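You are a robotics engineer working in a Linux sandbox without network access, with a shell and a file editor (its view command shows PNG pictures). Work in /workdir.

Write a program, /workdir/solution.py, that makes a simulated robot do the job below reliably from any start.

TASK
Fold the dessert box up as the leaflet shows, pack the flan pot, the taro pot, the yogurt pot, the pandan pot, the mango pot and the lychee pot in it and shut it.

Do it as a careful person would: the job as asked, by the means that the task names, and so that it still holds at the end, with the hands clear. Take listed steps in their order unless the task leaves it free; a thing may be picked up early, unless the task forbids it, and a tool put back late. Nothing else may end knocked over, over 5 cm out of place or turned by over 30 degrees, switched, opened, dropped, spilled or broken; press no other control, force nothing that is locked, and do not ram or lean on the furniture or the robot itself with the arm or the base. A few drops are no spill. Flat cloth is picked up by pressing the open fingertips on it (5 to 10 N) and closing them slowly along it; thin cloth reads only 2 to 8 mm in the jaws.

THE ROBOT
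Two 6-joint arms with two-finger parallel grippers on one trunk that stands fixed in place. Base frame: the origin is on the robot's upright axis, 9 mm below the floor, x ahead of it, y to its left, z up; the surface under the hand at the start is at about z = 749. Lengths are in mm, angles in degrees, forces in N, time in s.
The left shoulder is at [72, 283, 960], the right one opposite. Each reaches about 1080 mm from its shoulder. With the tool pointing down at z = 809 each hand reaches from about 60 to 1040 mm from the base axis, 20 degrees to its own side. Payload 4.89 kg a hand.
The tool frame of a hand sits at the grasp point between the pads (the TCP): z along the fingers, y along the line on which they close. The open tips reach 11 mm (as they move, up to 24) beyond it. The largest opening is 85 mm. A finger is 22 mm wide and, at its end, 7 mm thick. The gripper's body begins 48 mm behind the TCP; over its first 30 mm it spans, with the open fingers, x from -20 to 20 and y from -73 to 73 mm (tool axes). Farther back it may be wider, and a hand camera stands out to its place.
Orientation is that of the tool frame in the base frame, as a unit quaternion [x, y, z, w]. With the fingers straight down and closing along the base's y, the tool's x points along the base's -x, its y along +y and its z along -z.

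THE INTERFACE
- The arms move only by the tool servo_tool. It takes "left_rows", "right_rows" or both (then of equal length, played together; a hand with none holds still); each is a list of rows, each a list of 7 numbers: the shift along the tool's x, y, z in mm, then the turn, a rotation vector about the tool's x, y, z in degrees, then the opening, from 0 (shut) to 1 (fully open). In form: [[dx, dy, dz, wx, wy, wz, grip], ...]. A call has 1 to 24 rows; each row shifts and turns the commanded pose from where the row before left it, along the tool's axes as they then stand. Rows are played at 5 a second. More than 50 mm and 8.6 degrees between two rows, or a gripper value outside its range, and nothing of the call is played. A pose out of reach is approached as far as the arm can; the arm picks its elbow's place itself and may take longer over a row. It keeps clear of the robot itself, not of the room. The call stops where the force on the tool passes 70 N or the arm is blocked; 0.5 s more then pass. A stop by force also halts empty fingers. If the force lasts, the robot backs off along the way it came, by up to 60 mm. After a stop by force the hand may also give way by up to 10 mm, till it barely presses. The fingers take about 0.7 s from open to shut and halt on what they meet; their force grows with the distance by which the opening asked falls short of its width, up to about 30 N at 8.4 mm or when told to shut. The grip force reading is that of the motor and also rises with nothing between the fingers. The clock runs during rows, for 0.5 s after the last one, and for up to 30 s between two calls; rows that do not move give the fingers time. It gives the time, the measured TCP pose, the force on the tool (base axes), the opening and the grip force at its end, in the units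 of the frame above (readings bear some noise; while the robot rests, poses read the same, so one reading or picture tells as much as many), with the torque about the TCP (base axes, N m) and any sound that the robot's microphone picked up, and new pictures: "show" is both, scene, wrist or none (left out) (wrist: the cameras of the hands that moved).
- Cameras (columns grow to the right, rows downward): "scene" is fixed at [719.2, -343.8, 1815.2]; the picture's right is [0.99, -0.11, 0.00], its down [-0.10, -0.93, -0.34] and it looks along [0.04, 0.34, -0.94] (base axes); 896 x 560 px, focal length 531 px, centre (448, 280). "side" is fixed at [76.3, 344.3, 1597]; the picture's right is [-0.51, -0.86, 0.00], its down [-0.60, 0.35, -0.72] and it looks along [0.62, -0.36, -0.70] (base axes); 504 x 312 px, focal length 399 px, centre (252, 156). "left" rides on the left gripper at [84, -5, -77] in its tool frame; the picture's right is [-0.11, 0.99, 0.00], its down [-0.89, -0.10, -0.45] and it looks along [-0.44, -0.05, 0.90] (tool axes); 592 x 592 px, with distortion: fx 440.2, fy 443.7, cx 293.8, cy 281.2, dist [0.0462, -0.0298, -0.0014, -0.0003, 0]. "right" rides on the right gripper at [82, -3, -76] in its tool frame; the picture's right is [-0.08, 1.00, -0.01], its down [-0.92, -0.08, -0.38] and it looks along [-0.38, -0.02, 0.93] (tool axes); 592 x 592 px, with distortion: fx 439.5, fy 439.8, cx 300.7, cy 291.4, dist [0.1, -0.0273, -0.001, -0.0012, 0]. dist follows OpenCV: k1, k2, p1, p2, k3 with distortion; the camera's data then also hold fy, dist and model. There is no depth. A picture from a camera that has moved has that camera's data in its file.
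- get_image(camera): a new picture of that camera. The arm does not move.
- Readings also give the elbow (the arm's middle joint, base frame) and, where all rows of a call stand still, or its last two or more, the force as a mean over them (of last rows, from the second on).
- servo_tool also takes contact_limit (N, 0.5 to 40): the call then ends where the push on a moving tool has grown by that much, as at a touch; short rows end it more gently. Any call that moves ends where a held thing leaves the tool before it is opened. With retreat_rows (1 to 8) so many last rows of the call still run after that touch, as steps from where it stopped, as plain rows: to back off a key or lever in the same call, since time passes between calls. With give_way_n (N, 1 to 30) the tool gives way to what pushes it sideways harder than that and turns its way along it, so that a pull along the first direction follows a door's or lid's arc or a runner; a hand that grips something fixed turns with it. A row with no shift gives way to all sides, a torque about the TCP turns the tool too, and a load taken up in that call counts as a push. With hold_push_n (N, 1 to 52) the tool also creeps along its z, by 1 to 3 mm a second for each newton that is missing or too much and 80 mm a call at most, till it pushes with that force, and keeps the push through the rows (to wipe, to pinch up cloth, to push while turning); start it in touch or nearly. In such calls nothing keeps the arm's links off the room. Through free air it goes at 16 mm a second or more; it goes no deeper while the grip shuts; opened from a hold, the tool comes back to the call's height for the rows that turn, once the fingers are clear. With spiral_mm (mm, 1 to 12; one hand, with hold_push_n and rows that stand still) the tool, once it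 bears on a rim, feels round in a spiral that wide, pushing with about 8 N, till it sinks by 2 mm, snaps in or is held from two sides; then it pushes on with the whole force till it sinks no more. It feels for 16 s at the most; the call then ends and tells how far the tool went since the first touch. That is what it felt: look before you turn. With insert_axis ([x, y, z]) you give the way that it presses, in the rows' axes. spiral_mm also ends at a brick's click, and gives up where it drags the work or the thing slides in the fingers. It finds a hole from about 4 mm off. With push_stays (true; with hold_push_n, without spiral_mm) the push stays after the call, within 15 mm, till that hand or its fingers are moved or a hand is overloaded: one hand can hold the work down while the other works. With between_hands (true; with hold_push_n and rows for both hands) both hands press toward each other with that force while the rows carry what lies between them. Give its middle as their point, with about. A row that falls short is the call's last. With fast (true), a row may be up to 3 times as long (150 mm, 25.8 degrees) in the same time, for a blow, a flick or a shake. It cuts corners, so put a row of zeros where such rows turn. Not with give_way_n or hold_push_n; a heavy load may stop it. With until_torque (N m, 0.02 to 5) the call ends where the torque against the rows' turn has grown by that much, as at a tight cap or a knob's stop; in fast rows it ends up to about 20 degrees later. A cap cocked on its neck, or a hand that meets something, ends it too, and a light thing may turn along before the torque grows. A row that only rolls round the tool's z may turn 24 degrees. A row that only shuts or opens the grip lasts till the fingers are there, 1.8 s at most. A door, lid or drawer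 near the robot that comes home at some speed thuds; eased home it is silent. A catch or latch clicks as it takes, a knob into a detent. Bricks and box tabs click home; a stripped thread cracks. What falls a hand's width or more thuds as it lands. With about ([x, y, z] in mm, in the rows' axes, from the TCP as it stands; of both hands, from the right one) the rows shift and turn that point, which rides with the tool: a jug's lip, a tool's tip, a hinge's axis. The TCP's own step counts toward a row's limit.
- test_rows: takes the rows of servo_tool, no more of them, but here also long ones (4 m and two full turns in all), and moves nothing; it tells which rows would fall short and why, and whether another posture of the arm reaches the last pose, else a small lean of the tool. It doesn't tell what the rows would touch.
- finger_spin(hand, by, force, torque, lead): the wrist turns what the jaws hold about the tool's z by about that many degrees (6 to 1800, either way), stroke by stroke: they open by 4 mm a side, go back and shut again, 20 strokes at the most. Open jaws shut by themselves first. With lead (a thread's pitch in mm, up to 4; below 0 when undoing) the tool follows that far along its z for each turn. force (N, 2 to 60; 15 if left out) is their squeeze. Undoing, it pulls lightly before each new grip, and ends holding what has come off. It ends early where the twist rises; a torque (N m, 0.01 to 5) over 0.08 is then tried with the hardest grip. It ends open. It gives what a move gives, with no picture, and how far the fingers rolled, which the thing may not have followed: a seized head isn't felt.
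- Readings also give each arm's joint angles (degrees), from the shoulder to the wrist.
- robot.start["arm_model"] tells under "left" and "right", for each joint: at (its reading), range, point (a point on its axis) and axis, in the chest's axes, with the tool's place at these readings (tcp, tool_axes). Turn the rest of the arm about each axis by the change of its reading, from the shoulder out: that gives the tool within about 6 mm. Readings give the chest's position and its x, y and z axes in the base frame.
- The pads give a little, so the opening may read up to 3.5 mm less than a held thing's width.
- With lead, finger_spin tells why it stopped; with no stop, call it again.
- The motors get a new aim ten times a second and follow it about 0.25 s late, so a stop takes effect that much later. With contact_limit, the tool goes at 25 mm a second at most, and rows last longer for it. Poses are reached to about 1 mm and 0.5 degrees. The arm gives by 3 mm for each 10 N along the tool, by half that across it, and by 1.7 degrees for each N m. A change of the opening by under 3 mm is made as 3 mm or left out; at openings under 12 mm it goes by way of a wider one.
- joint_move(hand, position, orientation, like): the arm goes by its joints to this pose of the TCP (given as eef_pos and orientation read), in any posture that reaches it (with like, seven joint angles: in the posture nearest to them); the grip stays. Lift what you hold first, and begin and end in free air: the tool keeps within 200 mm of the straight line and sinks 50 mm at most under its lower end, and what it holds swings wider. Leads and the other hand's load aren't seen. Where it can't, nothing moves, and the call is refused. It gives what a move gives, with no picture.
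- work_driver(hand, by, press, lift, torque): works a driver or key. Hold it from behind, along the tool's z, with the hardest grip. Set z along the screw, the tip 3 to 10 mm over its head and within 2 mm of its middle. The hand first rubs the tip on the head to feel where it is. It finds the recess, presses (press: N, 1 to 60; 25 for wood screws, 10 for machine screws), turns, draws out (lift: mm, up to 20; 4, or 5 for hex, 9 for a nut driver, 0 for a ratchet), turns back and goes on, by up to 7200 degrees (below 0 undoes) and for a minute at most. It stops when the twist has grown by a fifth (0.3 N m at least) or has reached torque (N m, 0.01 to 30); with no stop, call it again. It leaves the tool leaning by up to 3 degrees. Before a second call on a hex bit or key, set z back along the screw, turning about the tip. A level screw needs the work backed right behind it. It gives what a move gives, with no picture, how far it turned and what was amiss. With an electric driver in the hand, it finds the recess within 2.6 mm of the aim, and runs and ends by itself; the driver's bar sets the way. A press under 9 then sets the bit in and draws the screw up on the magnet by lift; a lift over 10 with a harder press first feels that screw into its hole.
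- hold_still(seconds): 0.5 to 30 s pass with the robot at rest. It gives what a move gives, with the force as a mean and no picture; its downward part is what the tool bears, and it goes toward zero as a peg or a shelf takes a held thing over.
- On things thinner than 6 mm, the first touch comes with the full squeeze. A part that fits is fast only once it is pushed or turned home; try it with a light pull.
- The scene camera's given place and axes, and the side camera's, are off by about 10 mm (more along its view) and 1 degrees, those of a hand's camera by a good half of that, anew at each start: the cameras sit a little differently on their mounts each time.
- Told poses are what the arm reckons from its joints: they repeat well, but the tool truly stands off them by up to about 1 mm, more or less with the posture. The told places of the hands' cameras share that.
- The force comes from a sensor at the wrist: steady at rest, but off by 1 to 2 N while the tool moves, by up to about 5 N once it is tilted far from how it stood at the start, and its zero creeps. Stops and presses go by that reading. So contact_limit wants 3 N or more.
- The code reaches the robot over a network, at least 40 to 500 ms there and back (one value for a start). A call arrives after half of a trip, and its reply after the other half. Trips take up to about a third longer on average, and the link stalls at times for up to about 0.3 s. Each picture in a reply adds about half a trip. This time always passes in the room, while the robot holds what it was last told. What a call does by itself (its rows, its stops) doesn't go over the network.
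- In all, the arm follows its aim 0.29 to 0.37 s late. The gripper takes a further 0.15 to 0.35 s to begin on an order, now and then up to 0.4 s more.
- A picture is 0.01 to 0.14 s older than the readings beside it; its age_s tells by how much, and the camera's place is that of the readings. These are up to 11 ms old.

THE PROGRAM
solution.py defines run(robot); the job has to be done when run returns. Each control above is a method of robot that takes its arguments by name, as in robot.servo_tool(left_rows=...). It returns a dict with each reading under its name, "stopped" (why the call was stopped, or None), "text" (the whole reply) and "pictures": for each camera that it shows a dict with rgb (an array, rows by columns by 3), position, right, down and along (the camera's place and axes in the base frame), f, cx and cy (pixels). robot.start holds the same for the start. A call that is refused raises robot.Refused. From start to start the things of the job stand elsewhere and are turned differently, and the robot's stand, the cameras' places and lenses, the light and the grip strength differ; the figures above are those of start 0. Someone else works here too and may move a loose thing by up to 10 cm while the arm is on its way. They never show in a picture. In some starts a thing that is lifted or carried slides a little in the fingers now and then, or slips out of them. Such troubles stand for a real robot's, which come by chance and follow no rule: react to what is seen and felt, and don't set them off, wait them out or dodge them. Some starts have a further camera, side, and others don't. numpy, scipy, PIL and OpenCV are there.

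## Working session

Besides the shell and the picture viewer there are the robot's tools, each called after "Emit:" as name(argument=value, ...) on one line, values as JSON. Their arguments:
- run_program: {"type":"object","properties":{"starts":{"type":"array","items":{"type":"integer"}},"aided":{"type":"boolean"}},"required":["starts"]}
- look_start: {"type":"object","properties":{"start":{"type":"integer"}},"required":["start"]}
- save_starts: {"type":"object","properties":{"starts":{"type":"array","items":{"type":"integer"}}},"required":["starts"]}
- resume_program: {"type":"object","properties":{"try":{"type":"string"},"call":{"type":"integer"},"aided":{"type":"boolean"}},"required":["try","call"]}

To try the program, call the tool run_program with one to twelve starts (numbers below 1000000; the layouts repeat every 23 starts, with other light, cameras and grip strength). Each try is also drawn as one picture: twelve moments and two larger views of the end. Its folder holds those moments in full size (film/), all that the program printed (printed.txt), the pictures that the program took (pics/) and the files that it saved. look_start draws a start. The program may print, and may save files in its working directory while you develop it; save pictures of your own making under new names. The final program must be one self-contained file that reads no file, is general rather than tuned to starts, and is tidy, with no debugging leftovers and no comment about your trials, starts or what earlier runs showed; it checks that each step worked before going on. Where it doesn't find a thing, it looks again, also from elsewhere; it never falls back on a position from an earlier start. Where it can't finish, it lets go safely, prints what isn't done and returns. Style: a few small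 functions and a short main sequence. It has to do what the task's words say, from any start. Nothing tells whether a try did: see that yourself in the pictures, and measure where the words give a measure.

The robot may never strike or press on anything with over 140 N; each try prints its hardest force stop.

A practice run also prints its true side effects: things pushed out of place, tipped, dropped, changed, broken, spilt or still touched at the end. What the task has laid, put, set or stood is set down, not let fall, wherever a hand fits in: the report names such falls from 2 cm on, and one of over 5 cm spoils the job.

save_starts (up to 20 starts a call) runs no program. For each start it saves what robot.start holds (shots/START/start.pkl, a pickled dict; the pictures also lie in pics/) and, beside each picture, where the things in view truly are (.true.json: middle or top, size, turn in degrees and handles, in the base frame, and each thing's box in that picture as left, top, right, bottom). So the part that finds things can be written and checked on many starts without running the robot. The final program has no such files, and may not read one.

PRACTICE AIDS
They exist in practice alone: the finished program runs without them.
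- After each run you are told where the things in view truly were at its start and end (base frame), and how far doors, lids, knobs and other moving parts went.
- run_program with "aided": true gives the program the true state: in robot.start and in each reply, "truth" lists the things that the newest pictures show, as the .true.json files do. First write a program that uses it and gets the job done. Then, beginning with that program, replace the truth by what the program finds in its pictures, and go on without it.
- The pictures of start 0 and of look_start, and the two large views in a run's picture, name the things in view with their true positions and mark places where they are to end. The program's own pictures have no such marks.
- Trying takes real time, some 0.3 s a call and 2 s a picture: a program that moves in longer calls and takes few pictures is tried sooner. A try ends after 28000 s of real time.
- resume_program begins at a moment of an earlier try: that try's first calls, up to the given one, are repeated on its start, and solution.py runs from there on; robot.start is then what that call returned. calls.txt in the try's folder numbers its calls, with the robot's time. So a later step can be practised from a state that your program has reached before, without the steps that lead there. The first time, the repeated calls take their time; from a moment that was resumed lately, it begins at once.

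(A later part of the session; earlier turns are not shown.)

Emit:
run_program(starts=[138,139,140,141,142,143,144,145,146,147,148,149])

```text
start 138: the program ran to its end; ended at 841 s after 375 calls; force stops 0; side effects: none; picture: runs/053_start138/film.png
truly, at the start (base frame, mm): dessert box middle [788.0, 55.0, 751.0], turned -161.0 degrees; flan pot middle [696.0, -315.0, 761.0], turned 78.0 degrees; dessert box inside top [789.0, 54.0, 752.0], turned -161.0 degrees; taro pot middle [584.0, 251.0, 761.0], turned 36.0 degrees; yogurt pot middle [782.0, 470.0, 761.0], turned -134.0 degrees; pandan pot middle [647.0, 366.0, 761.0], turned -178.0 degrees; mango pot middle [830.0, -280.0, 761.0], turned 77.0 degrees; lychee pot middle [931.0, -279.0, 761.0], turned 177.0 degrees; dessert box right lid wing middle [737.0, -171.0, 751.0], turned to 0.0 degrees (shut 90.0, open 0.0); dessert box right front ear middle [630.0, 111.0, 751.0], turned to -0.0 degrees (shut 90.0, open 0.0); dessert box right back ear middle [695.0, -81.0, 751.0], turned to 0.0 degrees (shut 90.0, open 0.0); dessert box inner wall middle [738.0, 205.0, 751.0], turned to -0.0 degrees (shut 90.0, open 0.0); dessert box wall top middle [747.0, 178.0, 751.0], turned to -0.0 degrees (shut 90.0, open 0.0); dessert box front wall middle [756.0, 150.0, 751.0], turned to -0.0 degrees (shut 90.0, open 0.0); dessert box right side middle [663.0, 13.0, 751.0], turned to 0.0 degrees (shut 90.0, open 0.0); dessert box lid middle [850.0, -130.0, 751.0], turned to -0.0 degrees (shut 90.0, open 0.0)
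truly, at the end (base frame, mm): dessert box middle [690.0, -28.0, 751.0], turned 100.0 degrees; flan pot middle [666.0, -88.0, 764.0], turned 71.0 degrees; dessert box inside top [688.0, -28.0, 752.0], turned 100.0 degrees; taro pot middle [703.0, 29.0, 764.0], turned 85.0 degrees; yogurt pot middle [651.0, 21.0, 764.0], turned -135.0 degrees; pandan pot middle [713.0, -25.0, 764.0], turned -179.0 degrees; mango pot middle [659.0, -34.0, 764.0], turned 68.0 degrees; lychee pot middle [720.0, -79.0, 764.0], turned 174.0 degrees
truly, parts that move: dessert box right lid wing turns from 90 (shut) to 0 (open) degrees: 0 at the start, 0 to 160.6 on the way, 93.1 at the end; dessert box right front ear turns from 90 (shut) to 0 (open) degrees: -0 at the start, -78.4 to 172 on the way, 89.6 at the end; dessert box right back ear turns from 90 (shut) to 0 (open) degrees: 0 at the start, -78.5 to 172 on the way, 89.9 at the end; dessert box inner wall turns from 90 (shut) to 0 (open) degrees: -0 at the start, -0 to 103.4 on the way, 88.3 at the end; dessert box wall top turns from 90 (shut) to 0 (open) degrees: -0 at the start, -0 to 99.1 on the way, 90.9 at the end; dessert box front wall turns from 90 (shut) to 0 (open) degrees: -0 at the start, -0.6 to 90.8 on the way, 89.5 at the end; dessert box right side turns from 90 (shut) to 0 (open) degrees: 0 at the start, 0 to 160.9 on the way, 90.4 at the end; dessert box lid turns from 90 (shut) to 0 (open) degrees: -0 at the start, -0.1 to 93.4 on the way, 93.4 at the end

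start 139: the program ran to its end; ended at 951 s after 358 calls; force stops 0; side effects: none; picture: runs/053_start139/film.png
truly, at the start (base frame, mm): dessert box middle [782.0, 123.0, 739.0], turned -173.0 degrees; flan pot middle [639.0, 277.0, 749.0], turned -100.0 degrees; dessert box inside top [782.0, 121.0, 741.0], turned -173.0 degrees; taro pot middle [1025.0, -379.0, 749.0], turned -112.0 degrees; yogurt pot middle [721.0, -250.0, 749.0], turned 166.0 degrees; pandan pot middle [694.0, 408.0, 749.0], turned 22.0 degrees; mango pot middle [825.0, -269.0, 749.0], turned -137.0 degrees; lychee pot middle [841.0, 520.0, 749.0], turned -162.0 degrees; dessert box right lid wing middle [689.0, -91.0, 739.0], turned to 0.0 degrees (shut 90.0, open 0.0); dessert box right front ear middle [641.0, 207.0, 739.0], turned to -0.0 degrees (shut 90.0, open 0.0); dessert box lid flap middle [817.0, -164.0, 739.0], turned to 0.0 degrees (shut 90.0, open 0.0); dessert box lid middle [806.0, -73.0, 739.0], turned to -0.0 degrees (shut 90.0, open 0.0); dessert box inner wall middle [762.0, 285.0, 739.0], turned to -0.0 degrees (shut 90.0, open 0.0); dessert box right back ear middle [666.0, 8.0, 739.0], turned to 0.0 degrees (shut 90.0, open 0.0); dessert box wall top middle [766.0, 254.0, 739.0], turned to -0.0 degrees (shut 90.0, open 0.0); dessert box right side middle [653.0, 107.0, 739.0], turned to 0.0 degrees (shut 90.0, open 0.0)
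truly, at the end (base frame, mm): dessert box middle [706.0, 72.0, 739.0], turned 98.0 degrees; flan pot middle [730.0, 74.0, 752.0], turned -100.0 degrees; dessert box inside top [704.0, 71.0, 741.0], turned 98.0 degrees; taro pot middle [683.0, 10.0, 752.0], turned -129.0 degrees; yogurt pot middle [673.0, 66.0, 752.0], turned 19.0 degrees; pandan pot middle [666.0, 126.0, 752.0], turned 19.0 degrees; mango pot middle [736.0, 16.0, 752.0], turned -139.0 degrees; lychee pot middle [722.0, 133.0, 752.0], turned -164.0 degrees; dessert box right side middle [692.0, 173.0, 767.0], turned to 90.6 degrees (shut 90.0, open 0.0); dessert box right lid wing middle [689.0, 167.0, 772.0], turned to 92.3 degrees (shut 90.0, open 0.0); dessert box right back ear middle [626.0, 134.0, 767.0], turned to 89.5 degrees (shut 90.0, open 0.0)
truly, parts that move: dessert box right lid wing turns from 90 (shut) to 0 (open) degrees: 0 at the start, 0 to 158.8 on the way, 92.3 at the end; dessert box right front ear turns from 90 (shut) to 0 (open) degrees: -0 at the start, -74.3 to 172 on the way, 89.6 at the end; dessert box lid flap turns from 90 (shut) to 0 (open) degrees: 0 at the start, -1.1 to 104 on the way, 86.5 at the end; dessert box lid turns from 90 (shut) to 0 (open) degrees: -0 at the start, -0.1 to 93.3 on the way, 93.3 at the end; dessert box inner wall turns from 90 (shut) to 0 (open) degrees: -0 at the start, -0.1 to 105.4 on the way, 91.7 at the end; dessert box right back ear turns from 90 (shut) to 0 (open) degrees: 0 at the start, -74.1 to 172 on the way, 89.5 at the end; dessert box wall top turns from 90 (shut) to 0 (open) degrees: -0 at the start, -0 to 98.7 on the way, 87.6 at the end; dessert box right side turns from 90 (shut) to 0 (open) degrees: 0 at the start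, 0 to 159.7 on the way, 90.6 at the end

start 140: the program ran to its end; ended at 934 s after 392 calls; force stops 0; side effects: none; picture: runs/053_start140/film.png
truly, at the start (base frame, mm): dessert box middle [802.0, 145.0, 735.0], turned 179.0 degrees; flan pot middle [1027.0, -151.0, 745.0], turned 78.0 degrees; dessert box inside top [802.0, 143.0, 736.0], turned 179.0 degrees; taro pot middle [597.0, 230.0, 745.0], turned 138.0 degrees; yogurt pot middle [773.0, -315.0, 745.0], turned 5.0 degrees; pandan pot middle [817.0, 434.0, 745.0], turned 109.0 degrees; mango pot middle [635.0, 329.0, 745.0], turned 144.0 degrees; lychee pot middle [979.0, -259.0, 745.0], turned 134.0 degrees; dessert box right front ear middle [668.0, 255.0, 735.0], turned to -0.0 degrees (shut 90.0, open 0.0); dessert box inner wall middle [804.0, 318.0, 735.0], turned to -0.0 degrees (shut 90.0, open 0.0); dessert box wall top middle [803.0, 286.0, 735.0], turned to -0.0 degrees (shut 90.0, open 0.0); dessert box front wall middle [803.0, 254.0, 735.0], turned to -0.0 degrees (shut 90.0, open 0.0); dessert box right side middle [667.0, 146.0, 735.0], turned to 0.0 degrees (shut 90.0, open 0.0); dessert box left front ear middle [938.0, 252.0, 735.0], turned to -0.0 degrees (shut 90.0, open 0.0); dessert box right back ear middle [666.0, 40.0, 735.0], turned to 0.0 degrees (shut 90.0, open 0.0); dessert box left side middle [937.0, 144.0, 735.0], turned to 0.0 degrees (shut 90.0, open 0.0)
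truly, at the end (base frame, mm): dessert box middle [678.0, 66.0, 735.0], turned 104.0 degrees; flan pot middle [662.0, 9.0, 748.0], turned 49.0 degrees; dessert box inside top [676.0, 66.0, 736.0], turned 104.0 degrees; taro pot middle [638.0, 110.0, 748.0], turned 154.0 degrees; yogurt pot middle [652.0, 59.0, 748.0], turned 4.0 degrees; pandan pot middle [686.0, 123.0, 748.0], turned 107.0 degrees; mango pot middle [699.0, 72.0, 748.0], turned 125.0 degrees; lychee pot middle [711.0, 19.0, 748.0], turned 132.0 degrees; dessert box right side middle [652.0, 169.0, 764.0], turned to 90.3 degrees (shut 90.0, open 0.0); dessert box right lid wing middle [650.0, 164.0, 771.0], turned to 91.4 degrees (shut 90.0, open 0.0); dessert box right back ear middle [585.0, 122.0, 763.0], turned to 89.6 degrees (shut 90.0, open 0.0); dessert box right front ear middle [735.0, 157.0, 763.0], turned to 89.6 degrees (shut 90.0, open 0.0)
truly, parts that move: dessert box right front ear turns from 90 (shut) to 0 (open) degrees: -0 at the start, -71.1 to 172 on the way, 89.6 at the end; dessert box inner wall turns from 90 (shut) to 0 (open) degrees: -0 at the start, -0 to 103.5 on the way, 92.1 at the end; dessert box wall top turns from 90 (shut) to 0 (open) degrees: -0 at the start, -0 to 98.5 on the way, 87.2 at the end; dessert box front wall turns from 90 (shut) to 0 (open) degrees: -0 at the start, -0.2 to 91.3 on the way, 89.5 at the end; dessert box right side turns from 90 (shut) to 0 (open) degrees: 0 at the start, 0 to 158.8 on the way, 90.3 at the end; dessert box left front ear turns from 90 (shut) to 0 (open) degrees: -0 at the start, -70.5 to 172 on the way, 89.6 at the end; dessert box right back ear turns from 90 (shut) to 0 (open) degrees: 0 at the start, -70.9 to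 172 on the way, 89.6 at the end; dessert box left side turns from 90 (shut) to 0 (open) degrees: 0 at the start, 0 to 158.5 on the way, 90.5 at the end

start 141: the program ran to its end; ended at 994 s after 402 calls; force stops 0; side effects: none; picture: runs/053_start141/film.png
truly, at the start (base frame, mm): dessert box middle [770.0, -167.0, 732.0], turned 149.0 degrees; flan pot middle [987.0, 59.0, 743.0], turned -45.0 degrees; dessert box inside top [769.0, -168.0, 734.0], turned 149.0 degrees; taro pot middle [612.0, -479.0, 743.0], turned 172.0 degrees; yogurt pot middle [722.0, -590.0, 743.0], turned -42.0 degrees; pandan pot middle [1018.0, -624.0, 743.0], turned 13.0 degrees; mango pot middle [793.0, 104.0, 743.0], turned 131.0 degrees; lychee pot middle [817.0, 231.0, 743.0], turned -162.0 degrees; dessert box right front ear middle [721.0, -15.0, 732.0], turned to -0.0 degrees (shut 90.0, open 0.0); dessert box lid flap middle [614.0, -427.0, 732.0], turned to 0.0 degrees (shut 90.0, open 0.0); dessert box right side middle [667.0, -106.0, 732.0], turned to 0.0 degrees (shut 90.0, open 0.0); dessert box lid middle [664.0, -344.0, 732.0], turned to -0.0 degrees (shut 90.0, open 0.0); dessert box left lid wing middle [755.0, -403.0, 732.0], turned to 0.0 degrees (shut 90.0, open 0.0); dessert box front wall middle [824.0, -76.0, 732.0], turned to -0.0 degrees (shut 90.0, open 0.0); dessert box wall top middle [839.0, -51.0, 732.0], turned to -0.0 degrees (shut 90.0, open 0.0); dessert box inner wall middle [853.0, -27.0, 732.0], turned to -0.0 degrees (shut 90.0, open 0.0)
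truly, at the end (base frame, mm): dessert box middle [745.0, -47.0, 732.0], turned 80.0 degrees; flan pot middle [723.0, 12.0, 746.0], turned -8.0 degrees; dessert box inside top [743.0, -47.0, 734.0], turned 80.0 degrees; taro pot middle [716.0, -43.0, 746.0], turned -155.0 degrees; yogurt pot middle [755.0, -105.0, 746.0], turned -43.0 degrees; pandan pot middle [702.0, -94.0, 746.0], turned -12.0 degrees; mango pot middle [778.0, 1.0, 746.0], turned 128.0 degrees; lychee pot middle [765.0, -53.0, 746.0], turned 122.0 degrees
truly, parts that move: dessert box right front ear turns from 90 (shut) to 0 (open) degrees: -0 at the start, -76.6 to 172 on the way, 89.6 at the end; dessert box lid flap turns from 90 (shut) to 0 (open) degrees: 0 at the start, -0.9 to 104.5 on the way, 87.1 at the end; dessert box right side turns from 90 (shut) to 0 (open) degrees: 0 at the start, 0 to 160.3 on the way, 90.5 at the end; dessert box lid turns from 90 (shut) to 0 (open) degrees: -0 at the start, -0.5 to 92.6 on the way, 92.6 at the end; dessert box left lid wing turns from 90 (shut) to 0 (open) degrees: 0 at the start, 0 to 161.6 on the way, 93.5 at the end; dessert box front wall turns from 90 (shut) to 0 (open) degrees: -0 at the start, -0.7 to 90.7 on the way, 89.4 at the end; dessert box wall top turns from 90 (shut) to 0 (open) degrees: -0 at the start, -0 to 98.3 on the way, 88.1 at the end; dessert box inner wall turns from 90 (shut) to 0 (open) degrees: -0 at the start, -0 to 109 on the way, 91.1 at the end

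start 142: the program ran to its end; ended at 923 s after 378 calls; force stops 0; side effects: none; picture: runs/053_start142/film.png
truly, at the start (base frame, mm): dessert box middle [808.0, 219.0, 738.0], turned 176.0 degrees; flan pot middle [979.0, -1.0, 749.0], turned -74.0 degrees; dessert box inside top [808.0, 218.0, 740.0], turned 176.0 degrees; taro pot middle [907.0, -181.0, 749.0], turned -3.0 degrees; yogurt pot middle [706.0, -175.0, 749.0], turned -139.0 degrees; pandan pot middle [795.0, 634.0, 749.0], turned -113.0 degrees; mango pot middle [686.0, 625.0, 749.0], turned -157.0 degrees; lychee pot middle [871.0, 536.0, 749.0], turned 86.0 degrees; dessert box right front ear middle [689.0, 333.0, 738.0], turned to -0.0 degrees (shut 90.0, open 0.0); dessert box right lid wing middle [675.0, 27.0, 738.0], turned to 0.0 degrees (shut 90.0, open 0.0); dessert box right side middle [680.0, 229.0, 738.0], turned to 0.0 degrees (shut 90.0, open 0.0); dessert box lid flap middle [785.0, -72.0, 738.0], turned to 0.0 degrees (shut 90.0, open 0.0); dessert box right back ear middle [672.0, 128.0, 738.0], turned to 0.0 degrees (shut 90.0, open 0.0); dessert box lid middle [793.0, 21.0, 738.0], turned to 0.0 degrees (shut 90.0, open 0.0); dessert box inner wall middle [821.0, 378.0, 738.0], turned to -0.0 degrees (shut 90.0, open 0.0); dessert box wall top middle [819.0, 350.0, 738.0], turned to -0.0 degrees (shut 90.0, open 0.0)
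truly, at the end (base frame, mm): dessert box middle [687.0, 119.0, 738.0], turned 100.0 degrees; flan pot middle [657.0, 113.0, 752.0], turned -117.0 degrees; dessert box inside top [685.0, 118.0, 740.0], turned 100.0 degrees; taro pot middle [665.0, 59.0, 752.0], turned -37.0 degrees; yogurt pot middle [716.0, 68.0, 752.0], turned -142.0 degrees; pandan pot middle [700.0, 175.0, 752.0], turned -115.0 degrees; mango pot middle [708.0, 121.0, 752.0], turned -158.0 degrees; lychee pot middle [648.0, 166.0, 752.0], turned 107.0 degrees; dessert box right side middle [668.0, 220.0, 764.0], turned to 90.5 degrees (shut 90.0, open 0.0); dessert box right lid wing middle [665.0, 213.0, 769.0], turned to 93.9 degrees (shut 90.0, open 0.0); dessert box right back ear middle [601.0, 178.0, 764.0], turned to 89.5 degrees (shut 90.0, open 0.0); dessert box right front ear middle [746.0, 202.0, 764.0], turned to 89.6 degrees (shut 90.0, open 0.0); dessert box lid middle [680.0, 117.0, 788.0], turned to 93.1 degrees (shut 90.0, open 0.0); dessert box back wall middle [610.0, 105.0, 764.0], turned to 87.6 degrees (shut 90.0, open 0.0)
truly, parts that move: dessert box right front ear turns from 90 (shut) to 0 (open) degrees: -0 at the start, -77.5 to 172 on the way, 89.6 at the end; dessert box right lid wing turns from 90 (shut) to 0 (open) degrees: 0 at the start, 0 to 161.5 on the way, 93.9 at the end; dessert box right side turns from 90 (shut) to 0 (open) degrees: 0 at the start, 0 to 160.5 on the way, 90.5 at the end; dessert box lid flap turns from 90 (shut) to 0 (open) degrees: 0 at the start, -0.7 to 107.8 on the way, 86.6 at the end; dessert box right back ear turns from 90 (shut) to 0 (open) degrees: 0 at the start, -77.4 to 172 on the way, 89.5 at the end; dessert box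 lid turns from 90 (shut) to 0 (open) degrees: 0 at the start, -0.4 to 93.1 on the way, 93.1 at the end; dessert box inner wall turns from 90 (shut) to 0 (open) degrees: -0 at the start, -0 to 109.5 on the way, 90.5 at the end; dessert box wall top turns from 90 (shut) to 0 (open) degrees: -0 at the start, -0 to 98 on the way, 88.7 at the end

start 143: the program ran to its end; ended at 848 s after 358 calls; force stops 0; side effects: none; picture: runs/053_start143/film.png
truly, at the start (base frame, mm): dessert box middle [745.0, 86.0, 749.0], turned -179.0 degrees; flan pot middle [864.0, 311.0, 759.0], turned 110.0 degrees; dessert box inside top [745.0, 84.0, 750.0], turned -179.0 degrees; taro pot middle [1004.0, -367.0, 759.0], turned 124.0 degrees; yogurt pot middle [767.0, 504.0, 759.0], turned -109.0 degrees; pandan pot middle [782.0, -376.0, 759.0], turned 27.0 degrees; mango pot middle [740.0, -295.0, 759.0], turned -49.0 degrees; lychee pot middle [705.0, 376.0, 759.0], turned 24.0 degrees; dessert box right lid wing middle [631.0, -118.0, 749.0], turned to 0.0 degrees (shut 90.0, open 0.0); dessert box right front ear middle [616.0, 184.0, 749.0], turned to -0.0 degrees (shut 90.0, open 0.0); dessert box right back ear middle [619.0, -15.0, 749.0], turned to 0.0 degrees (shut 90.0, open 0.0); dessert box lid middle [747.0, -113.0, 749.0], turned to -0.0 degrees (shut 90.0, open 0.0); dessert box lid flap middle [748.0, -205.0, 749.0], turned to 0.0 degrees (shut 90.0, open 0.0); dessert box inner wall middle [743.0, 252.0, 749.0], turned to -0.0 degrees (shut 90.0, open 0.0); dessert box back wall middle [746.0, -16.0, 749.0], turned to -0.0 degrees (shut 90.0, open 0.0); dessert box wall top middle [743.0, 220.0, 749.0], turned to -0.0 degrees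 (shut 90.0, open 0.0)
truly, at the end (base frame, mm): dessert box middle [710.0, 28.0, 749.0], turned 98.0 degrees; flan pot middle [725.0, 88.0, 762.0], turned 108.0 degrees; dessert box inside top [708.0, 28.0, 750.0], turned 98.0 degrees; taro pot middle [679.0, 25.0, 762.0], turned 123.0 degrees; yogurt pot middle [673.0, 79.0, 762.0], turned -111.0 degrees; pandan pot middle [686.0, -32.0, 762.0], turned 20.0 degrees; mango pot middle [740.0, -24.0, 762.0], turned -51.0 degrees; lychee pot middle [733.0, 31.0, 762.0], turned 22.0 degrees; dessert box right side middle [696.0, 125.0, 778.0], turned to 90.6 degrees (shut 90.0, open 0.0); dessert box right lid wing middle [693.0, 120.0, 783.0], turned to 92.4 degrees (shut 90.0, open 0.0)
truly, parts that move: dessert box right lid wing turns from 90 (shut) to 0 (open) degrees: 0 at the start, 0 to 159.2 on the way, 92.4 at the end; dessert box right front ear turns from 90 (shut) to 0 (open) degrees: -0 at the start, -76.1 to 172 on the way, 89.6 at the end; dessert box right back ear turns from 90 (shut) to 0 (open) degrees: 0 at the start, -76.1 to 172 on the way, 89.6 at the end; dessert box lid turns from 90 (shut) to 0 (open) degrees: -0 at the start, -0.3 to 92.9 on the way, 92.9 at the end; dessert box lid flap turns from 90 (shut) to 0 (open) degrees: 0 at the start, -0.6 to 102.3 on the way, 87 at the end; dessert box inner wall turns from 90 (shut) to 0 (open) degrees: -0 at the start, -0 to 104.5 on the way, 91.8 at the end; dessert box back wall turns from 90 (shut) to 0 (open) degrees: -0 at the start, -0 to 90.5 on the way, 87.9 at the end; dessert box wall top turns from 90 (shut) to 0 (open) degrees: -0 at the start, -0 to 98.5 on the way, 87.5 at the end

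start 144: the program ran to its end; ended at 98 s after 46 calls; force stops 0; side effects: none; picture: runs/053_start144/film.png
truly, at the start (base frame, mm): dessert box middle [746.0, -188.0, 745.0], turned 177.0 degrees; flan pot middle [769.0, 231.0, 757.0], turned 7.0 degrees; dessert box inside top [746.0, -190.0, 747.0], turned 177.0 degrees; taro pot middle [601.0, -584.0, 757.0], turned -51.0 degrees; yogurt pot middle [764.0, -658.0, 757.0], turned -78.0 degrees; pandan pot middle [664.0, -696.0, 757.0], turned 151.0 degrees; mango pot middle [966.0, -10.0, 757.0], turned -22.0 degrees; lychee pot middle [828.0, 85.0, 757.0], turned 46.0 degrees; dessert box right lid wing middle [621.0, -391.0, 745.0], turned to 0.0 degrees (shut 90.0, open 0.0); dessert box right front ear middle [627.0, -76.0, 745.0], turned to -0.0 degrees (shut 90.0, open 0.0); dessert box lid flap middle [730.0, -490.0, 745.0], turned to 0.0 degrees (shut 90.0, open 0.0); dessert box right back ear middle [616.0, -287.0, 745.0], turned to 0.0 degrees (shut 90.0, open 0.0); dessert box right side middle [621.0, -182.0, 745.0], turned to 0.0 degrees (shut 90.0, open 0.0); dessert box lid middle [735.0, -394.0, 745.0], turned to 0.0 degrees (shut 90.0, open 0.0); dessert box inner wall middle [755.0, -25.0, 745.0], turned to -0.0 degrees (shut 90.0, open 0.0); dessert box wall top middle [753.0, -53.0, 745.0], turned to -0.0 degrees (shut 90.0, open 0.0)
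truly, at the end (base frame, mm): dessert box middle [746.0, -188.0, 745.0], turned 177.0 degrees; flan pot middle [769.0, 231.0, 757.0], turned 7.0 degrees; dessert box inside top [746.0, -190.0, 747.0], turned 177.0 degrees; taro pot middle [601.0, -584.0, 757.0], turned -51.0 degrees; yogurt pot middle [764.0, -658.0, 757.0], turned -78.0 degrees; pandan pot middle [664.0, -696.0, 757.0], turned 151.0 degrees; mango pot middle [1037.0, -4.0, 757.0], turned -22.0 degrees; lychee pot middle [828.0, 85.0, 757.0], turned 46.0 degrees; dessert box right lid wing middle [621.0, -391.0, 745.0], turned to 0.0 degrees (shut 90.0, open 0.0); dessert box lid flap middle [730.0, -490.0, 745.0], turned to 0.0 degrees (shut 90.0, open 0.0); dessert box lid middle [735.0, -394.0, 745.0], turned to 0.0 degrees (shut 90.0, open 0.0); dessert box right back ear middle [616.0, -287.0, 745.0], turned to 0.0 degrees (shut 90.0, open 0.0); dessert box back wall middle [741.0, -294.0, 745.0], turned to -0.0 degrees (shut 90.0, open 0.0); dessert box left lid wing middle [849.0, -403.0, 745.0], turned to 0.0 degrees (shut 90.0, open 0.0); dessert box right side middle [621.0, -182.0, 745.0], turned to 0.0 degrees (shut 90.0, open 0.0)
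truly, parts that move: dessert box right lid wing turns from 90 (shut) to 0 (open) degrees: 0 at the start, 0 to 0 on the way, 0 at the end; dessert box right front ear turns from 90 (shut) to 0 (open) degrees: -0 at the start, -0 to -0 on the way, 0 at the end; dessert box lid flap turns from 90 (shut) to 0 (open) degrees: 0 at the start, 0 to 0 on the way, 0 at the end; dessert box right back ear turns from 90 (shut) to 0 (open) degrees: 0 at the start, 0 to 0 on the way, 0 at the end; dessert box right side turns from 90 (shut) to 0 (open) degrees: 0 at the start, 0 to 0 on the way, 0 at the end; dessert box lid turns from 90 (shut) to 0 (open) degrees: 0 at the start, 0 to 0 on the way, 0 at the end; dessert box inner wall turns from 90 (shut) to 0 (open) degrees: -0 at the start, -0 to -0 on the way, -0 at the end; dessert box wall top turns from 90 (shut) to 0 (open) degrees: -0 at the start, -0 to -0 on the way, -0 at the end
Not done: fold the box, pack the pots, shut the lid (the left hand did not get to its place).

start 145: the program ran to its end; ended at 1024 s after 390 calls; force stops 0; side effects: none; picture: runs/053_start145/film.png
truly, at the start (base frame, mm): dessert box middle [762.0, 18.0, 735.0], turned 169.0 degrees; flan pot middle [697.0, -361.0, 745.0], turned -146.0 degrees; dessert box inside top [762.0, 16.0, 737.0], turned 169.0 degrees; taro pot middle [836.0, 301.0, 745.0], turned 54.0 degrees; yogurt pot middle [984.0, 250.0, 745.0], turned -53.0 degrees; pandan pot middle [939.0, -393.0, 745.0], turned 134.0 degrees; mango pot middle [666.0, 263.0, 745.0], turned -154.0 degrees; lychee pot middle [1020.0, -211.0, 745.0], turned -120.0 degrees; dessert box lid flap middle [703.0, -279.0, 735.0], turned to 0.0 degrees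 (shut 90.0, open 0.0); dessert box right lid wing middle [603.0, -164.0, 735.0], turned to 0.0 degrees (shut 90.0, open 0.0); dessert box lid middle [721.0, -185.0, 735.0], turned to 0.0 degrees (shut 90.0, open 0.0); dessert box right front ear middle [655.0, 150.0, 735.0], turned to -0.0 degrees (shut 90.0, open 0.0); dessert box inner wall middle [794.0, 177.0, 735.0], turned to -0.0 degrees (shut 90.0, open 0.0); dessert box right back ear middle [613.0, -60.0, 735.0], turned to 0.0 degrees (shut 90.0, open 0.0); dessert box wall top middle [788.0, 149.0, 735.0], turned to -0.0 degrees (shut 90.0, open 0.0); dessert box back wall middle [741.0, -86.0, 735.0], turned to -0.0 degrees (shut 90.0, open 0.0)
truly, at the end (base frame, mm): dessert box middle [663.0, -31.0, 735.0], turned 90.0 degrees; flan pot middle [635.0, -32.0, 748.0], turned -146.0 degrees; dessert box inside top [662.0, -31.0, 737.0], turned 90.0 degrees; yogurt pot middle [634.0, 21.0, 748.0], turned -16.0 degrees; pandan pot middle [632.0, -84.0, 748.0], turned 107.0 degrees; mango pot middle [685.0, -32.0, 748.0], turned -152.0 degrees; lychee pot middle [683.0, -85.0, 748.0], turned -125.0 degrees; dessert box left side middle [663.0, -137.0, 761.0], turned to 90.7 degrees (shut 90.0, open 0.0); dessert box left lid wing middle [659.0, -132.0, 766.0], turned to 91.2 degrees (shut 90.0, open 0.0); dessert box left back ear middle [586.0, -109.0, 760.0], turned to 90.3 degrees (shut 90.0, open 0.0)
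truly, parts that move: dessert box lid flap turns from 90 (shut) to 0 (open) degrees: 0 at the start, -0.7 to 114 on the way, 86.5 at the end; dessert box right lid wing turns from 90 (shut) to 0 (open) degrees: 0 at the start, 0 to 159.7 on the way, 93.3 at the end; dessert box lid turns from 90 (shut) to 0 (open) degrees: 0 at the start, -0.5 to 93.2 on the way, 93.2 at the end; dessert box right front ear turns from 90 (shut) to 0 (open) degrees: -0 at the start, -76.1 to 172 on the way, 89.6 at the end; dessert box inner wall turns from 90 (shut) to 0 (open) degrees: -0 at the start, -0.3 to 105.4 on the way, 91.9 at the end; dessert box right back ear turns from 90 (shut) to 0 (open) degrees: 0 at the start, -76.2 to 172 on the way, 90 at the end; dessert box wall top turns from 90 (shut) to 0 (open) degrees: -0 at the start, -0 to 98.8 on the way, 87.2 at the end; dessert box back wall turns from 90 (shut) to 0 (open) degrees: -0 at the start, -0 to 90.6 on the way, 87.6 at the end

start 146: the program ran to its end; ended at 862 s after 345 calls; force stops 0; side effects: none; picture: runs/053_start146/film.png
truly, at the start (base frame, mm): dessert box middle [794.0, 6.0, 737.0], turned -166.0 degrees; flan pot middle [833.0, -483.0, 747.0], turned 159.0 degrees; dessert box inside top [795.0, 4.0, 739.0], turned -166.0 degrees; taro pot middle [919.0, -401.0, 747.0], turned 70.0 degrees; yogurt pot middle [765.0, 305.0, 747.0], turned 95.0 degrees; pandan pot middle [939.0, 282.0, 747.0], turned 81.0 degrees; mango pot middle [758.0, -396.0, 747.0], turned 13.0 degrees; lychee pot middle [902.0, 429.0, 747.0], turned -77.0 degrees; dessert box right lid wing middle [729.0, -231.0, 737.0], turned to 0.0 degrees (shut 90.0, open 0.0); dessert box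 right back ear middle [691.0, -127.0, 737.0], turned to 0.0 degrees (shut 90.0, open 0.0); dessert box right side middle [666.0, -27.0, 737.0], turned to 0.0 degrees (shut 90.0, open 0.0); dessert box lid middle [846.0, -198.0, 737.0], turned to -0.0 degrees (shut 90.0, open 0.0); dessert box lid flap middle [870.0, -292.0, 737.0], turned to -0.0 degrees (shut 90.0, open 0.0); dessert box back wall middle [821.0, -99.0, 737.0], turned to -0.0 degrees (shut 90.0, open 0.0)
truly, at the end (base frame, mm): dessert box middle [712.0, -35.0, 737.0], turned 87.0 degrees; flan pot middle [684.0, -33.0, 752.0], turned 160.0 degrees; dessert box inside top [710.0, -35.0, 739.0], turned 87.0 degrees; taro pot middle [731.0, -91.0, 750.0], turned 73.0 degrees; yogurt pot middle [737.0, 21.0, 750.0], turned 97.0 degrees; pandan pot middle [684.0, 24.0, 750.0], turned 113.0 degrees; mango pot middle [676.0, -89.0, 750.0], turned 14.0 degrees; lychee pot middle [733.0, -36.0, 750.0], turned -75.0 degrees; dessert box left lid wing middle [703.0, -133.0, 775.0], turned to 88.4 degrees (shut 90.0, open 0.0); dessert box left side middle [706.0, -137.0, 767.0], turned to 90.5 degrees (shut 90.0, open 0.0)
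truly, parts that move: dessert box right lid wing turns from 90 (shut) to 0 (open) degrees: 0 at the start, 0 to 158.4 on the way, 91.3 at the end; dessert box right back ear turns from 90 (shut) to 0 (open) degrees: 0 at the start, -70.6 to 172 on the way, 89.5 at the end; dessert box right side turns from 90 (shut) to 0 (open) degrees: 0 at the start, 0 to 158.7 on the way, 90.4 at the end; dessert box lid turns from 90 (shut) to 0 (open) degrees: -0 at the start, -0.5 to 91.5 on the way, 91.5 at the end; dessert box lid flap turns from 90 (shut) to 0 (open) degrees: -0 at the start, -0.9 to 106.2 on the way, 88.3 at the end; dessert box back wall turns from 90 (shut) to 0 (open) degrees: -0 at the start, -0 to 90.5 on the way, 87.8 at the end; dessert box inner wall turns from 90 (shut) to 0 (open) degrees: -0 at the start, -0 to 102.3 on the way, 91.2 at the end; dessert box left front ear turns from 90 (shut) to 0 (open) degrees: -0 at the start, -72.8 to 172 on the way, 89.6 at the end

start 147: the program ran to its end; ended at 924 s after 392 calls; force stops 0; side effects: none; picture: runs/053_start147/film.png
truly, at the start (base frame, mm): dessert box middle [759.0, 36.0, 740.0], turned -168.0 degrees; flan pot middle [1024.0, 144.0, 749.0], turned 68.0 degrees; dessert box inside top [760.0, 34.0, 741.0], turned -168.0 degrees; taro pot middle [798.0, 301.0, 749.0], turned -170.0 degrees; yogurt pot middle [997.0, 246.0, 749.0], turned 138.0 degrees; pandan pot middle [754.0, -338.0, 749.0], turned 14.0 degrees; mango pot middle [739.0, -410.0, 749.0], turned -19.0 degrees; lychee pot middle [763.0, -521.0, 749.0], turned 128.0 degrees; dessert box lid flap middle [825.0, -270.0, 740.0], turned to -0.0 degrees (shut 90.0, open 0.0); dessert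 box right lid wing middle [686.0, -202.0, 740.0], turned to 0.0 degrees (shut 90.0, open 0.0); dessert box inner wall middle [722.0, 208.0, 740.0], turned to -0.0 degrees (shut 90.0, open 0.0); dessert box wall top middle [729.0, 176.0, 740.0], turned to -0.0 degrees (shut 90.0, open 0.0); dessert box right front ear middle [606.0, 112.0, 740.0], turned to -0.0 degrees (shut 90.0, open 0.0); dessert box front wall middle [736.0, 143.0, 740.0], turned to -0.0 degrees (shut 90.0, open 0.0); dessert box lid middle [804.0, -172.0, 740.0], turned to 0.0 degrees (shut 90.0, open 0.0); dessert box right back ear middle [651.0, -95.0, 740.0], turned to 0.0 degrees (shut 90.0, open 0.0)
truly, at the end (base frame, mm): dessert box middle [666.0, -20.0, 740.0], turned 86.0 degrees; flan pot middle [687.0, -22.0, 752.0], turned 115.0 degrees; dessert box inside top [665.0, -20.0, 741.0], turned 86.0 degrees; taro pot middle [694.0, 31.0, 752.0], turned -176.0 degrees; yogurt pot middle [642.0, 35.0, 752.0], turned 156.0 degrees; pandan pot middle [640.0, -19.0, 752.0], turned 12.0 degrees; mango pot middle [634.0, -70.0, 752.0], turned -19.0 degrees; lychee pot middle [684.0, -75.0, 752.0], turned 128.0 degrees; dessert box left side middle [659.0, -123.0, 770.0], turned to 90.0 degrees (shut 90.0, open 0.0); dessert box left lid wing middle [656.0, -119.0, 775.0], turned to 88.4 degrees (shut 90.0, open 0.0)
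truly, parts that move: dessert box lid flap turns from 90 (shut) to 0 (open) degrees: -0 at the start, -0.6 to 107 on the way, 86.9 at the end; dessert box right lid wing turns from 90 (shut) to 0 (open) degrees: 0 at the start, 0 to 157.4 on the way, 91.7 at the end; dessert box inner wall turns from 90 (shut) to 0 (open) degrees: -0 at the start, -0.1 to 102.1 on the way, 92.9 at the end; dessert box wall top turns from 90 (shut) to 0 (open) degrees: -0 at the start, -0 to 97 on the way, 86.4 at the end; dessert box right front ear turns from 90 (shut) to 0 (open) degrees: -0 at the start, -75.5 to 172 on the way, 89.6 at the end; dessert box front wall turns from 90 (shut) to 0 (open) degrees: -0 at the start, -1.7 to 91.4 on the way, 89.5 at the end; dessert box lid turns from 90 (shut) to 0 (open) degrees: 0 at the start, -0.6 to 93 on the way, 93 at the end; dessert box right back ear turns from 90 (shut) to 0 (open) degrees: 0 at the start, -75.2 to 172 on the way, 90.4 at the end

start 148: the program ran to its end; ended at 975 s after 367 calls; force stops 0; side effects: none; picture: runs/053_start148/film.png
truly, at the start (base frame, mm): dessert box middle [769.0, -149.0, 738.0], turned -158.0 degrees; flan pot middle [607.0, -623.0, 748.0], turned 92.0 degrees; dessert box inside top [770.0, -150.0, 739.0], turned -158.0 degrees; taro pot middle [928.0, -476.0, 748.0], turned -148.0 degrees; yogurt pot middle [671.0, -476.0, 748.0], turned 21.0 degrees; pandan pot middle [1030.0, 162.0, 748.0], turned -51.0 degrees; mango pot middle [822.0, 188.0, 748.0], turned -121.0 degrees; lychee pot middle [776.0, 263.0, 748.0], turned 32.0 degrees; dessert box right lid wing middle [741.0, -387.0, 738.0], turned to 0.0 degrees (shut 90.0, open 0.0); dessert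 box right back ear middle [692.0, -294.0, 738.0], turned to 0.0 degrees (shut 90.0, open 0.0); dessert box lid middle [847.0, -340.0, 738.0], turned to 0.0 degrees (shut 90.0, open 0.0); dessert box back wall middle [809.0, -247.0, 738.0], turned to -0.0 degrees (shut 90.0, open 0.0); dessert box right side middle [652.0, -196.0, 738.0], turned to 0.0 degrees (shut 90.0, open 0.0); dessert box lid flap middle [883.0, -430.0, 738.0], turned to 0.0 degrees (shut 90.0, open 0.0); dessert box inner wall middle [707.0, 5.0, 738.0], turned to -0.0 degrees (shut 90.0, open 0.0); dessert box wall top middle [718.0, -22.0, 738.0], turned to -0.0 degrees (shut 90.0, open 0.0)
truly, at the end (base frame, mm): dessert box middle [694.0, -112.0, 738.0], turned 75.0 degrees; flan pot middle [665.0, -106.0, 751.0], turned 93.0 degrees; dessert box inside top [692.0, -111.0, 739.0], turned 75.0 degrees; taro pot middle [698.0, -168.0, 751.0], turned -152.0 degrees; yogurt pot middle [649.0, -155.0, 751.0], turned 20.0 degrees; pandan pot middle [711.0, -118.0, 751.0], turned -87.0 degrees; mango pot middle [729.0, -68.0, 751.0], turned -158.0 degrees; lychee pot middle [677.0, -54.0, 751.0], turned 32.0 degrees; dessert box left side middle [669.0, -208.0, 764.0], turned to 90.4 degrees (shut 90.0, open 0.0); dessert box left lid wing middle [666.0, -202.0, 770.0], turned to 92.5 degrees (shut 90.0, open 0.0); dessert box left back ear middle [603.0, -160.0, 764.0], turned to 89.5 degrees (shut 90.0, open 0.0); dessert box left front ear middle [750.0, -198.0, 764.0], turned to 89.6 degrees (shut 90.0, open 0.0); dessert box lid middle [687.0, -110.0, 790.0], turned to 93.2 degrees (shut 90.0, open 0.0)
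truly, parts that move: dessert box right lid wing turns from 90 (shut) to 0 (open) degrees: 0 at the start, 0 to 163.8 on the way, 95.3 at the end; dessert box right back ear turns from 90 (shut) to 0 (open) degrees: 0 at the start, -76.5 to 172 on the way, 89.5 at the end; dessert box lid turns from 90 (shut) to 0 (open) degrees: 0 at the start, -0.5 to 93.2 on the way, 93.2 at the end; dessert box back wall turns from 90 (shut) to 0 (open) degrees: -0 at the start, -0 to 90.5 on the way, 87.7 at the end; dessert box right side turns from 90 (shut) to 0 (open) degrees: 0 at the start, 0 to 160.4 on the way, 90.4 at the end; dessert box lid flap turns from 90 (shut) to 0 (open) degrees: 0 at the start, -0.8 to 103.2 on the way, 86.6 at the end; dessert box inner wall turns from 90 (shut) to 0 (open) degrees: -0 at the start, -0 to 109.7 on the way, 90.6 at the end; dessert box wall top turns from 90 (shut) to 0 (open) degrees: -0 at the start, -0 to 98.1 on the way, 88.6 at the end

start 149: the program ran to its end; ended at 917 s after 385 calls; force stops 0; side effects: none; picture: runs/053_start149/film.png
truly, at the start (base frame, mm): dessert box middle [820.0, 108.0, 733.0], turned 159.0 degrees; flan pot middle [705.0, 389.0, 743.0], turned -157.0 degrees; dessert box inside top [819.0, 106.0, 735.0], turned 159.0 degrees; taro pot middle [631.0, 299.0, 743.0], turned -35.0 degrees; yogurt pot middle [1018.0, -241.0, 743.0], turned -7.0 degrees; pandan pot middle [1013.0, -443.0, 743.0], turned 46.0 degrees; mango pot middle [819.0, -362.0, 743.0], turned 61.0 degrees; lychee pot middle [855.0, 405.0, 743.0], turned -16.0 degrees; dessert box lid flap middle [706.0, -186.0, 733.0], turned to 0.0 degrees (shut 90.0, open 0.0); dessert box right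 side middle [701.0, 155.0, 733.0], turned to 0.0 degrees (shut 90.0, open 0.0); dessert box right back ear middle [662.0, 55.0, 733.0], turned to 0.0 degrees (shut 90.0, open 0.0); dessert box lid middle [742.0, -93.0, 733.0], turned to 0.0 degrees (shut 90.0, open 0.0); dessert box right front ear middle [740.0, 255.0, 733.0], turned to -0.0 degrees (shut 90.0, open 0.0); dessert box left lid wing middle [849.0, -138.0, 733.0], turned to 0.0 degrees (shut 90.0, open 0.0); dessert box right lid wing middle [632.0, -54.0, 733.0], turned to 0.0 degrees (shut 90.0, open 0.0); dessert box back wall middle [780.0, 5.0, 733.0], turned to -0.0 degrees (shut 90.0, open 0.0)
truly, at the end (base frame, mm): dessert box middle [698.0, -24.0, 733.0], turned 93.0 degrees; flan pot middle [718.0, -22.0, 746.0], turned -165.0 degrees; dessert box inside top [696.0, -24.0, 735.0], turned 93.0 degrees; taro pot middle [666.0, 26.0, 746.0], turned 87.0 degrees; yogurt pot middle [716.0, -69.0, 746.0], turned 162.0 degrees; pandan pot middle [666.0, -76.0, 746.0], turned 30.0 degrees; mango pot middle [670.0, -26.0, 746.0], turned 60.0 degrees; lychee pot middle [717.0, 29.0, 746.0], turned -19.0 degrees
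truly, parts that move: dessert box lid flap turns from 90 (shut) to 0 (open) degrees: 0 at the start, -1.1 to 105.2 on the way, 88.1 at the end; dessert box right side turns from 90 (shut) to 0 (open) degrees: 0 at the start, 0 to 158.7 on the way, 90.5 at the end; dessert box right back ear turns from 90 (shut) to 0 (open) degrees: 0 at the start, -70.7 to 172 on the way, 89.5 at the end; dessert box lid turns from 90 (shut) to 0 (open) degrees: 0 at the start, -0.7 to 91.7 on the way, 91.7 at the end; dessert box right front ear turns from 90 (shut) to 0 (open) degrees: -0 at the start, -70.7 to 172 on the way, 89.6 at the end; dessert box left lid wing turns from 90 (shut) to 0 (open) degrees: 0 at the start, 0 to 151.7 on the way, 88.4 at the end; dessert box right lid wing turns from 90 (shut) to 0 (open) degrees: 0 at the start, 0 to 158.3 on the way, 91.8 at the end; dessert box back wall turns from 90 (shut) to 0 (open) degrees: -0 at the start, -0.4 to 90.5 on the way, 87.8 at the end
```

```bash
cd /workdir && cp solution.py tmp/solution_053.py && rm -rf tmp/src_053 && cp -r src tmp/src_053; tail -n 16 runs/053_start144/calls.txt | cut -c1-260; cat runs/053_start144/printed.txt; ls runs/053_start144 runs/053_start144/pics; for s in 138 139 140 141 142 143 145 146 147 148 149; do echo $s $(wc -c < runs/053_start$s/printed.txt) $(grep -c -i "left the tool" runs/053_start$s/calls.txt); done
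```

```text
31 57.8 s get_image
32 62.4 s servo_tool
33 62.7 s get_image
34 69.2 s servo_tool
35 70.7 s servo_tool
36 71.0 s get_image
37 76.8 s servo_tool
38 82.5 s servo_tool
39 84.3 s servo_tool
40 85.4 s servo_tool
41 86.6 s servo_tool
42 87.7 s servo_tool
43 89.6 s servo_tool
44 95.1 s servo_tool
45 96.2 s servo_tool
46 98.0 s servo_tool
Not done: fold the box, pack the pots, shut the lid (the left hand did not get to its place).
runs/053_start144:
calls.txt
film
film.png
pics
printed.txt
solution.py

runs/053_start144/pics:
000_left.json
000_left.png
000_right.json
000_right.png
000_scene.json
000_scene.png
000_side.json
000_side.png
002_left.json
002_left.png
003_right.json
003_right.png
006_left.json
006_left.png
007_right.json
007_right.png
009_left.json
009_left.png
010_right.json
010_right.png
013_left.json
013_left.png
014_right.json
014_right.png
016_left.json
016_left.png
017_right.json
017_right.png
025_right.json
025_right.png
028_right.json
028_right.png
030_right.json
030_right.png
037_left.json
037_left.png
039_left.json
039_left.png
042_left.json
042_left.png
046_left.json
046_left.png
138 0 0
139 0 0
140 0 0
141 0 0
142 0 0
143 0 0
145 0 0
146 0 0
147 0 0
148 0 0
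149 0 0
```

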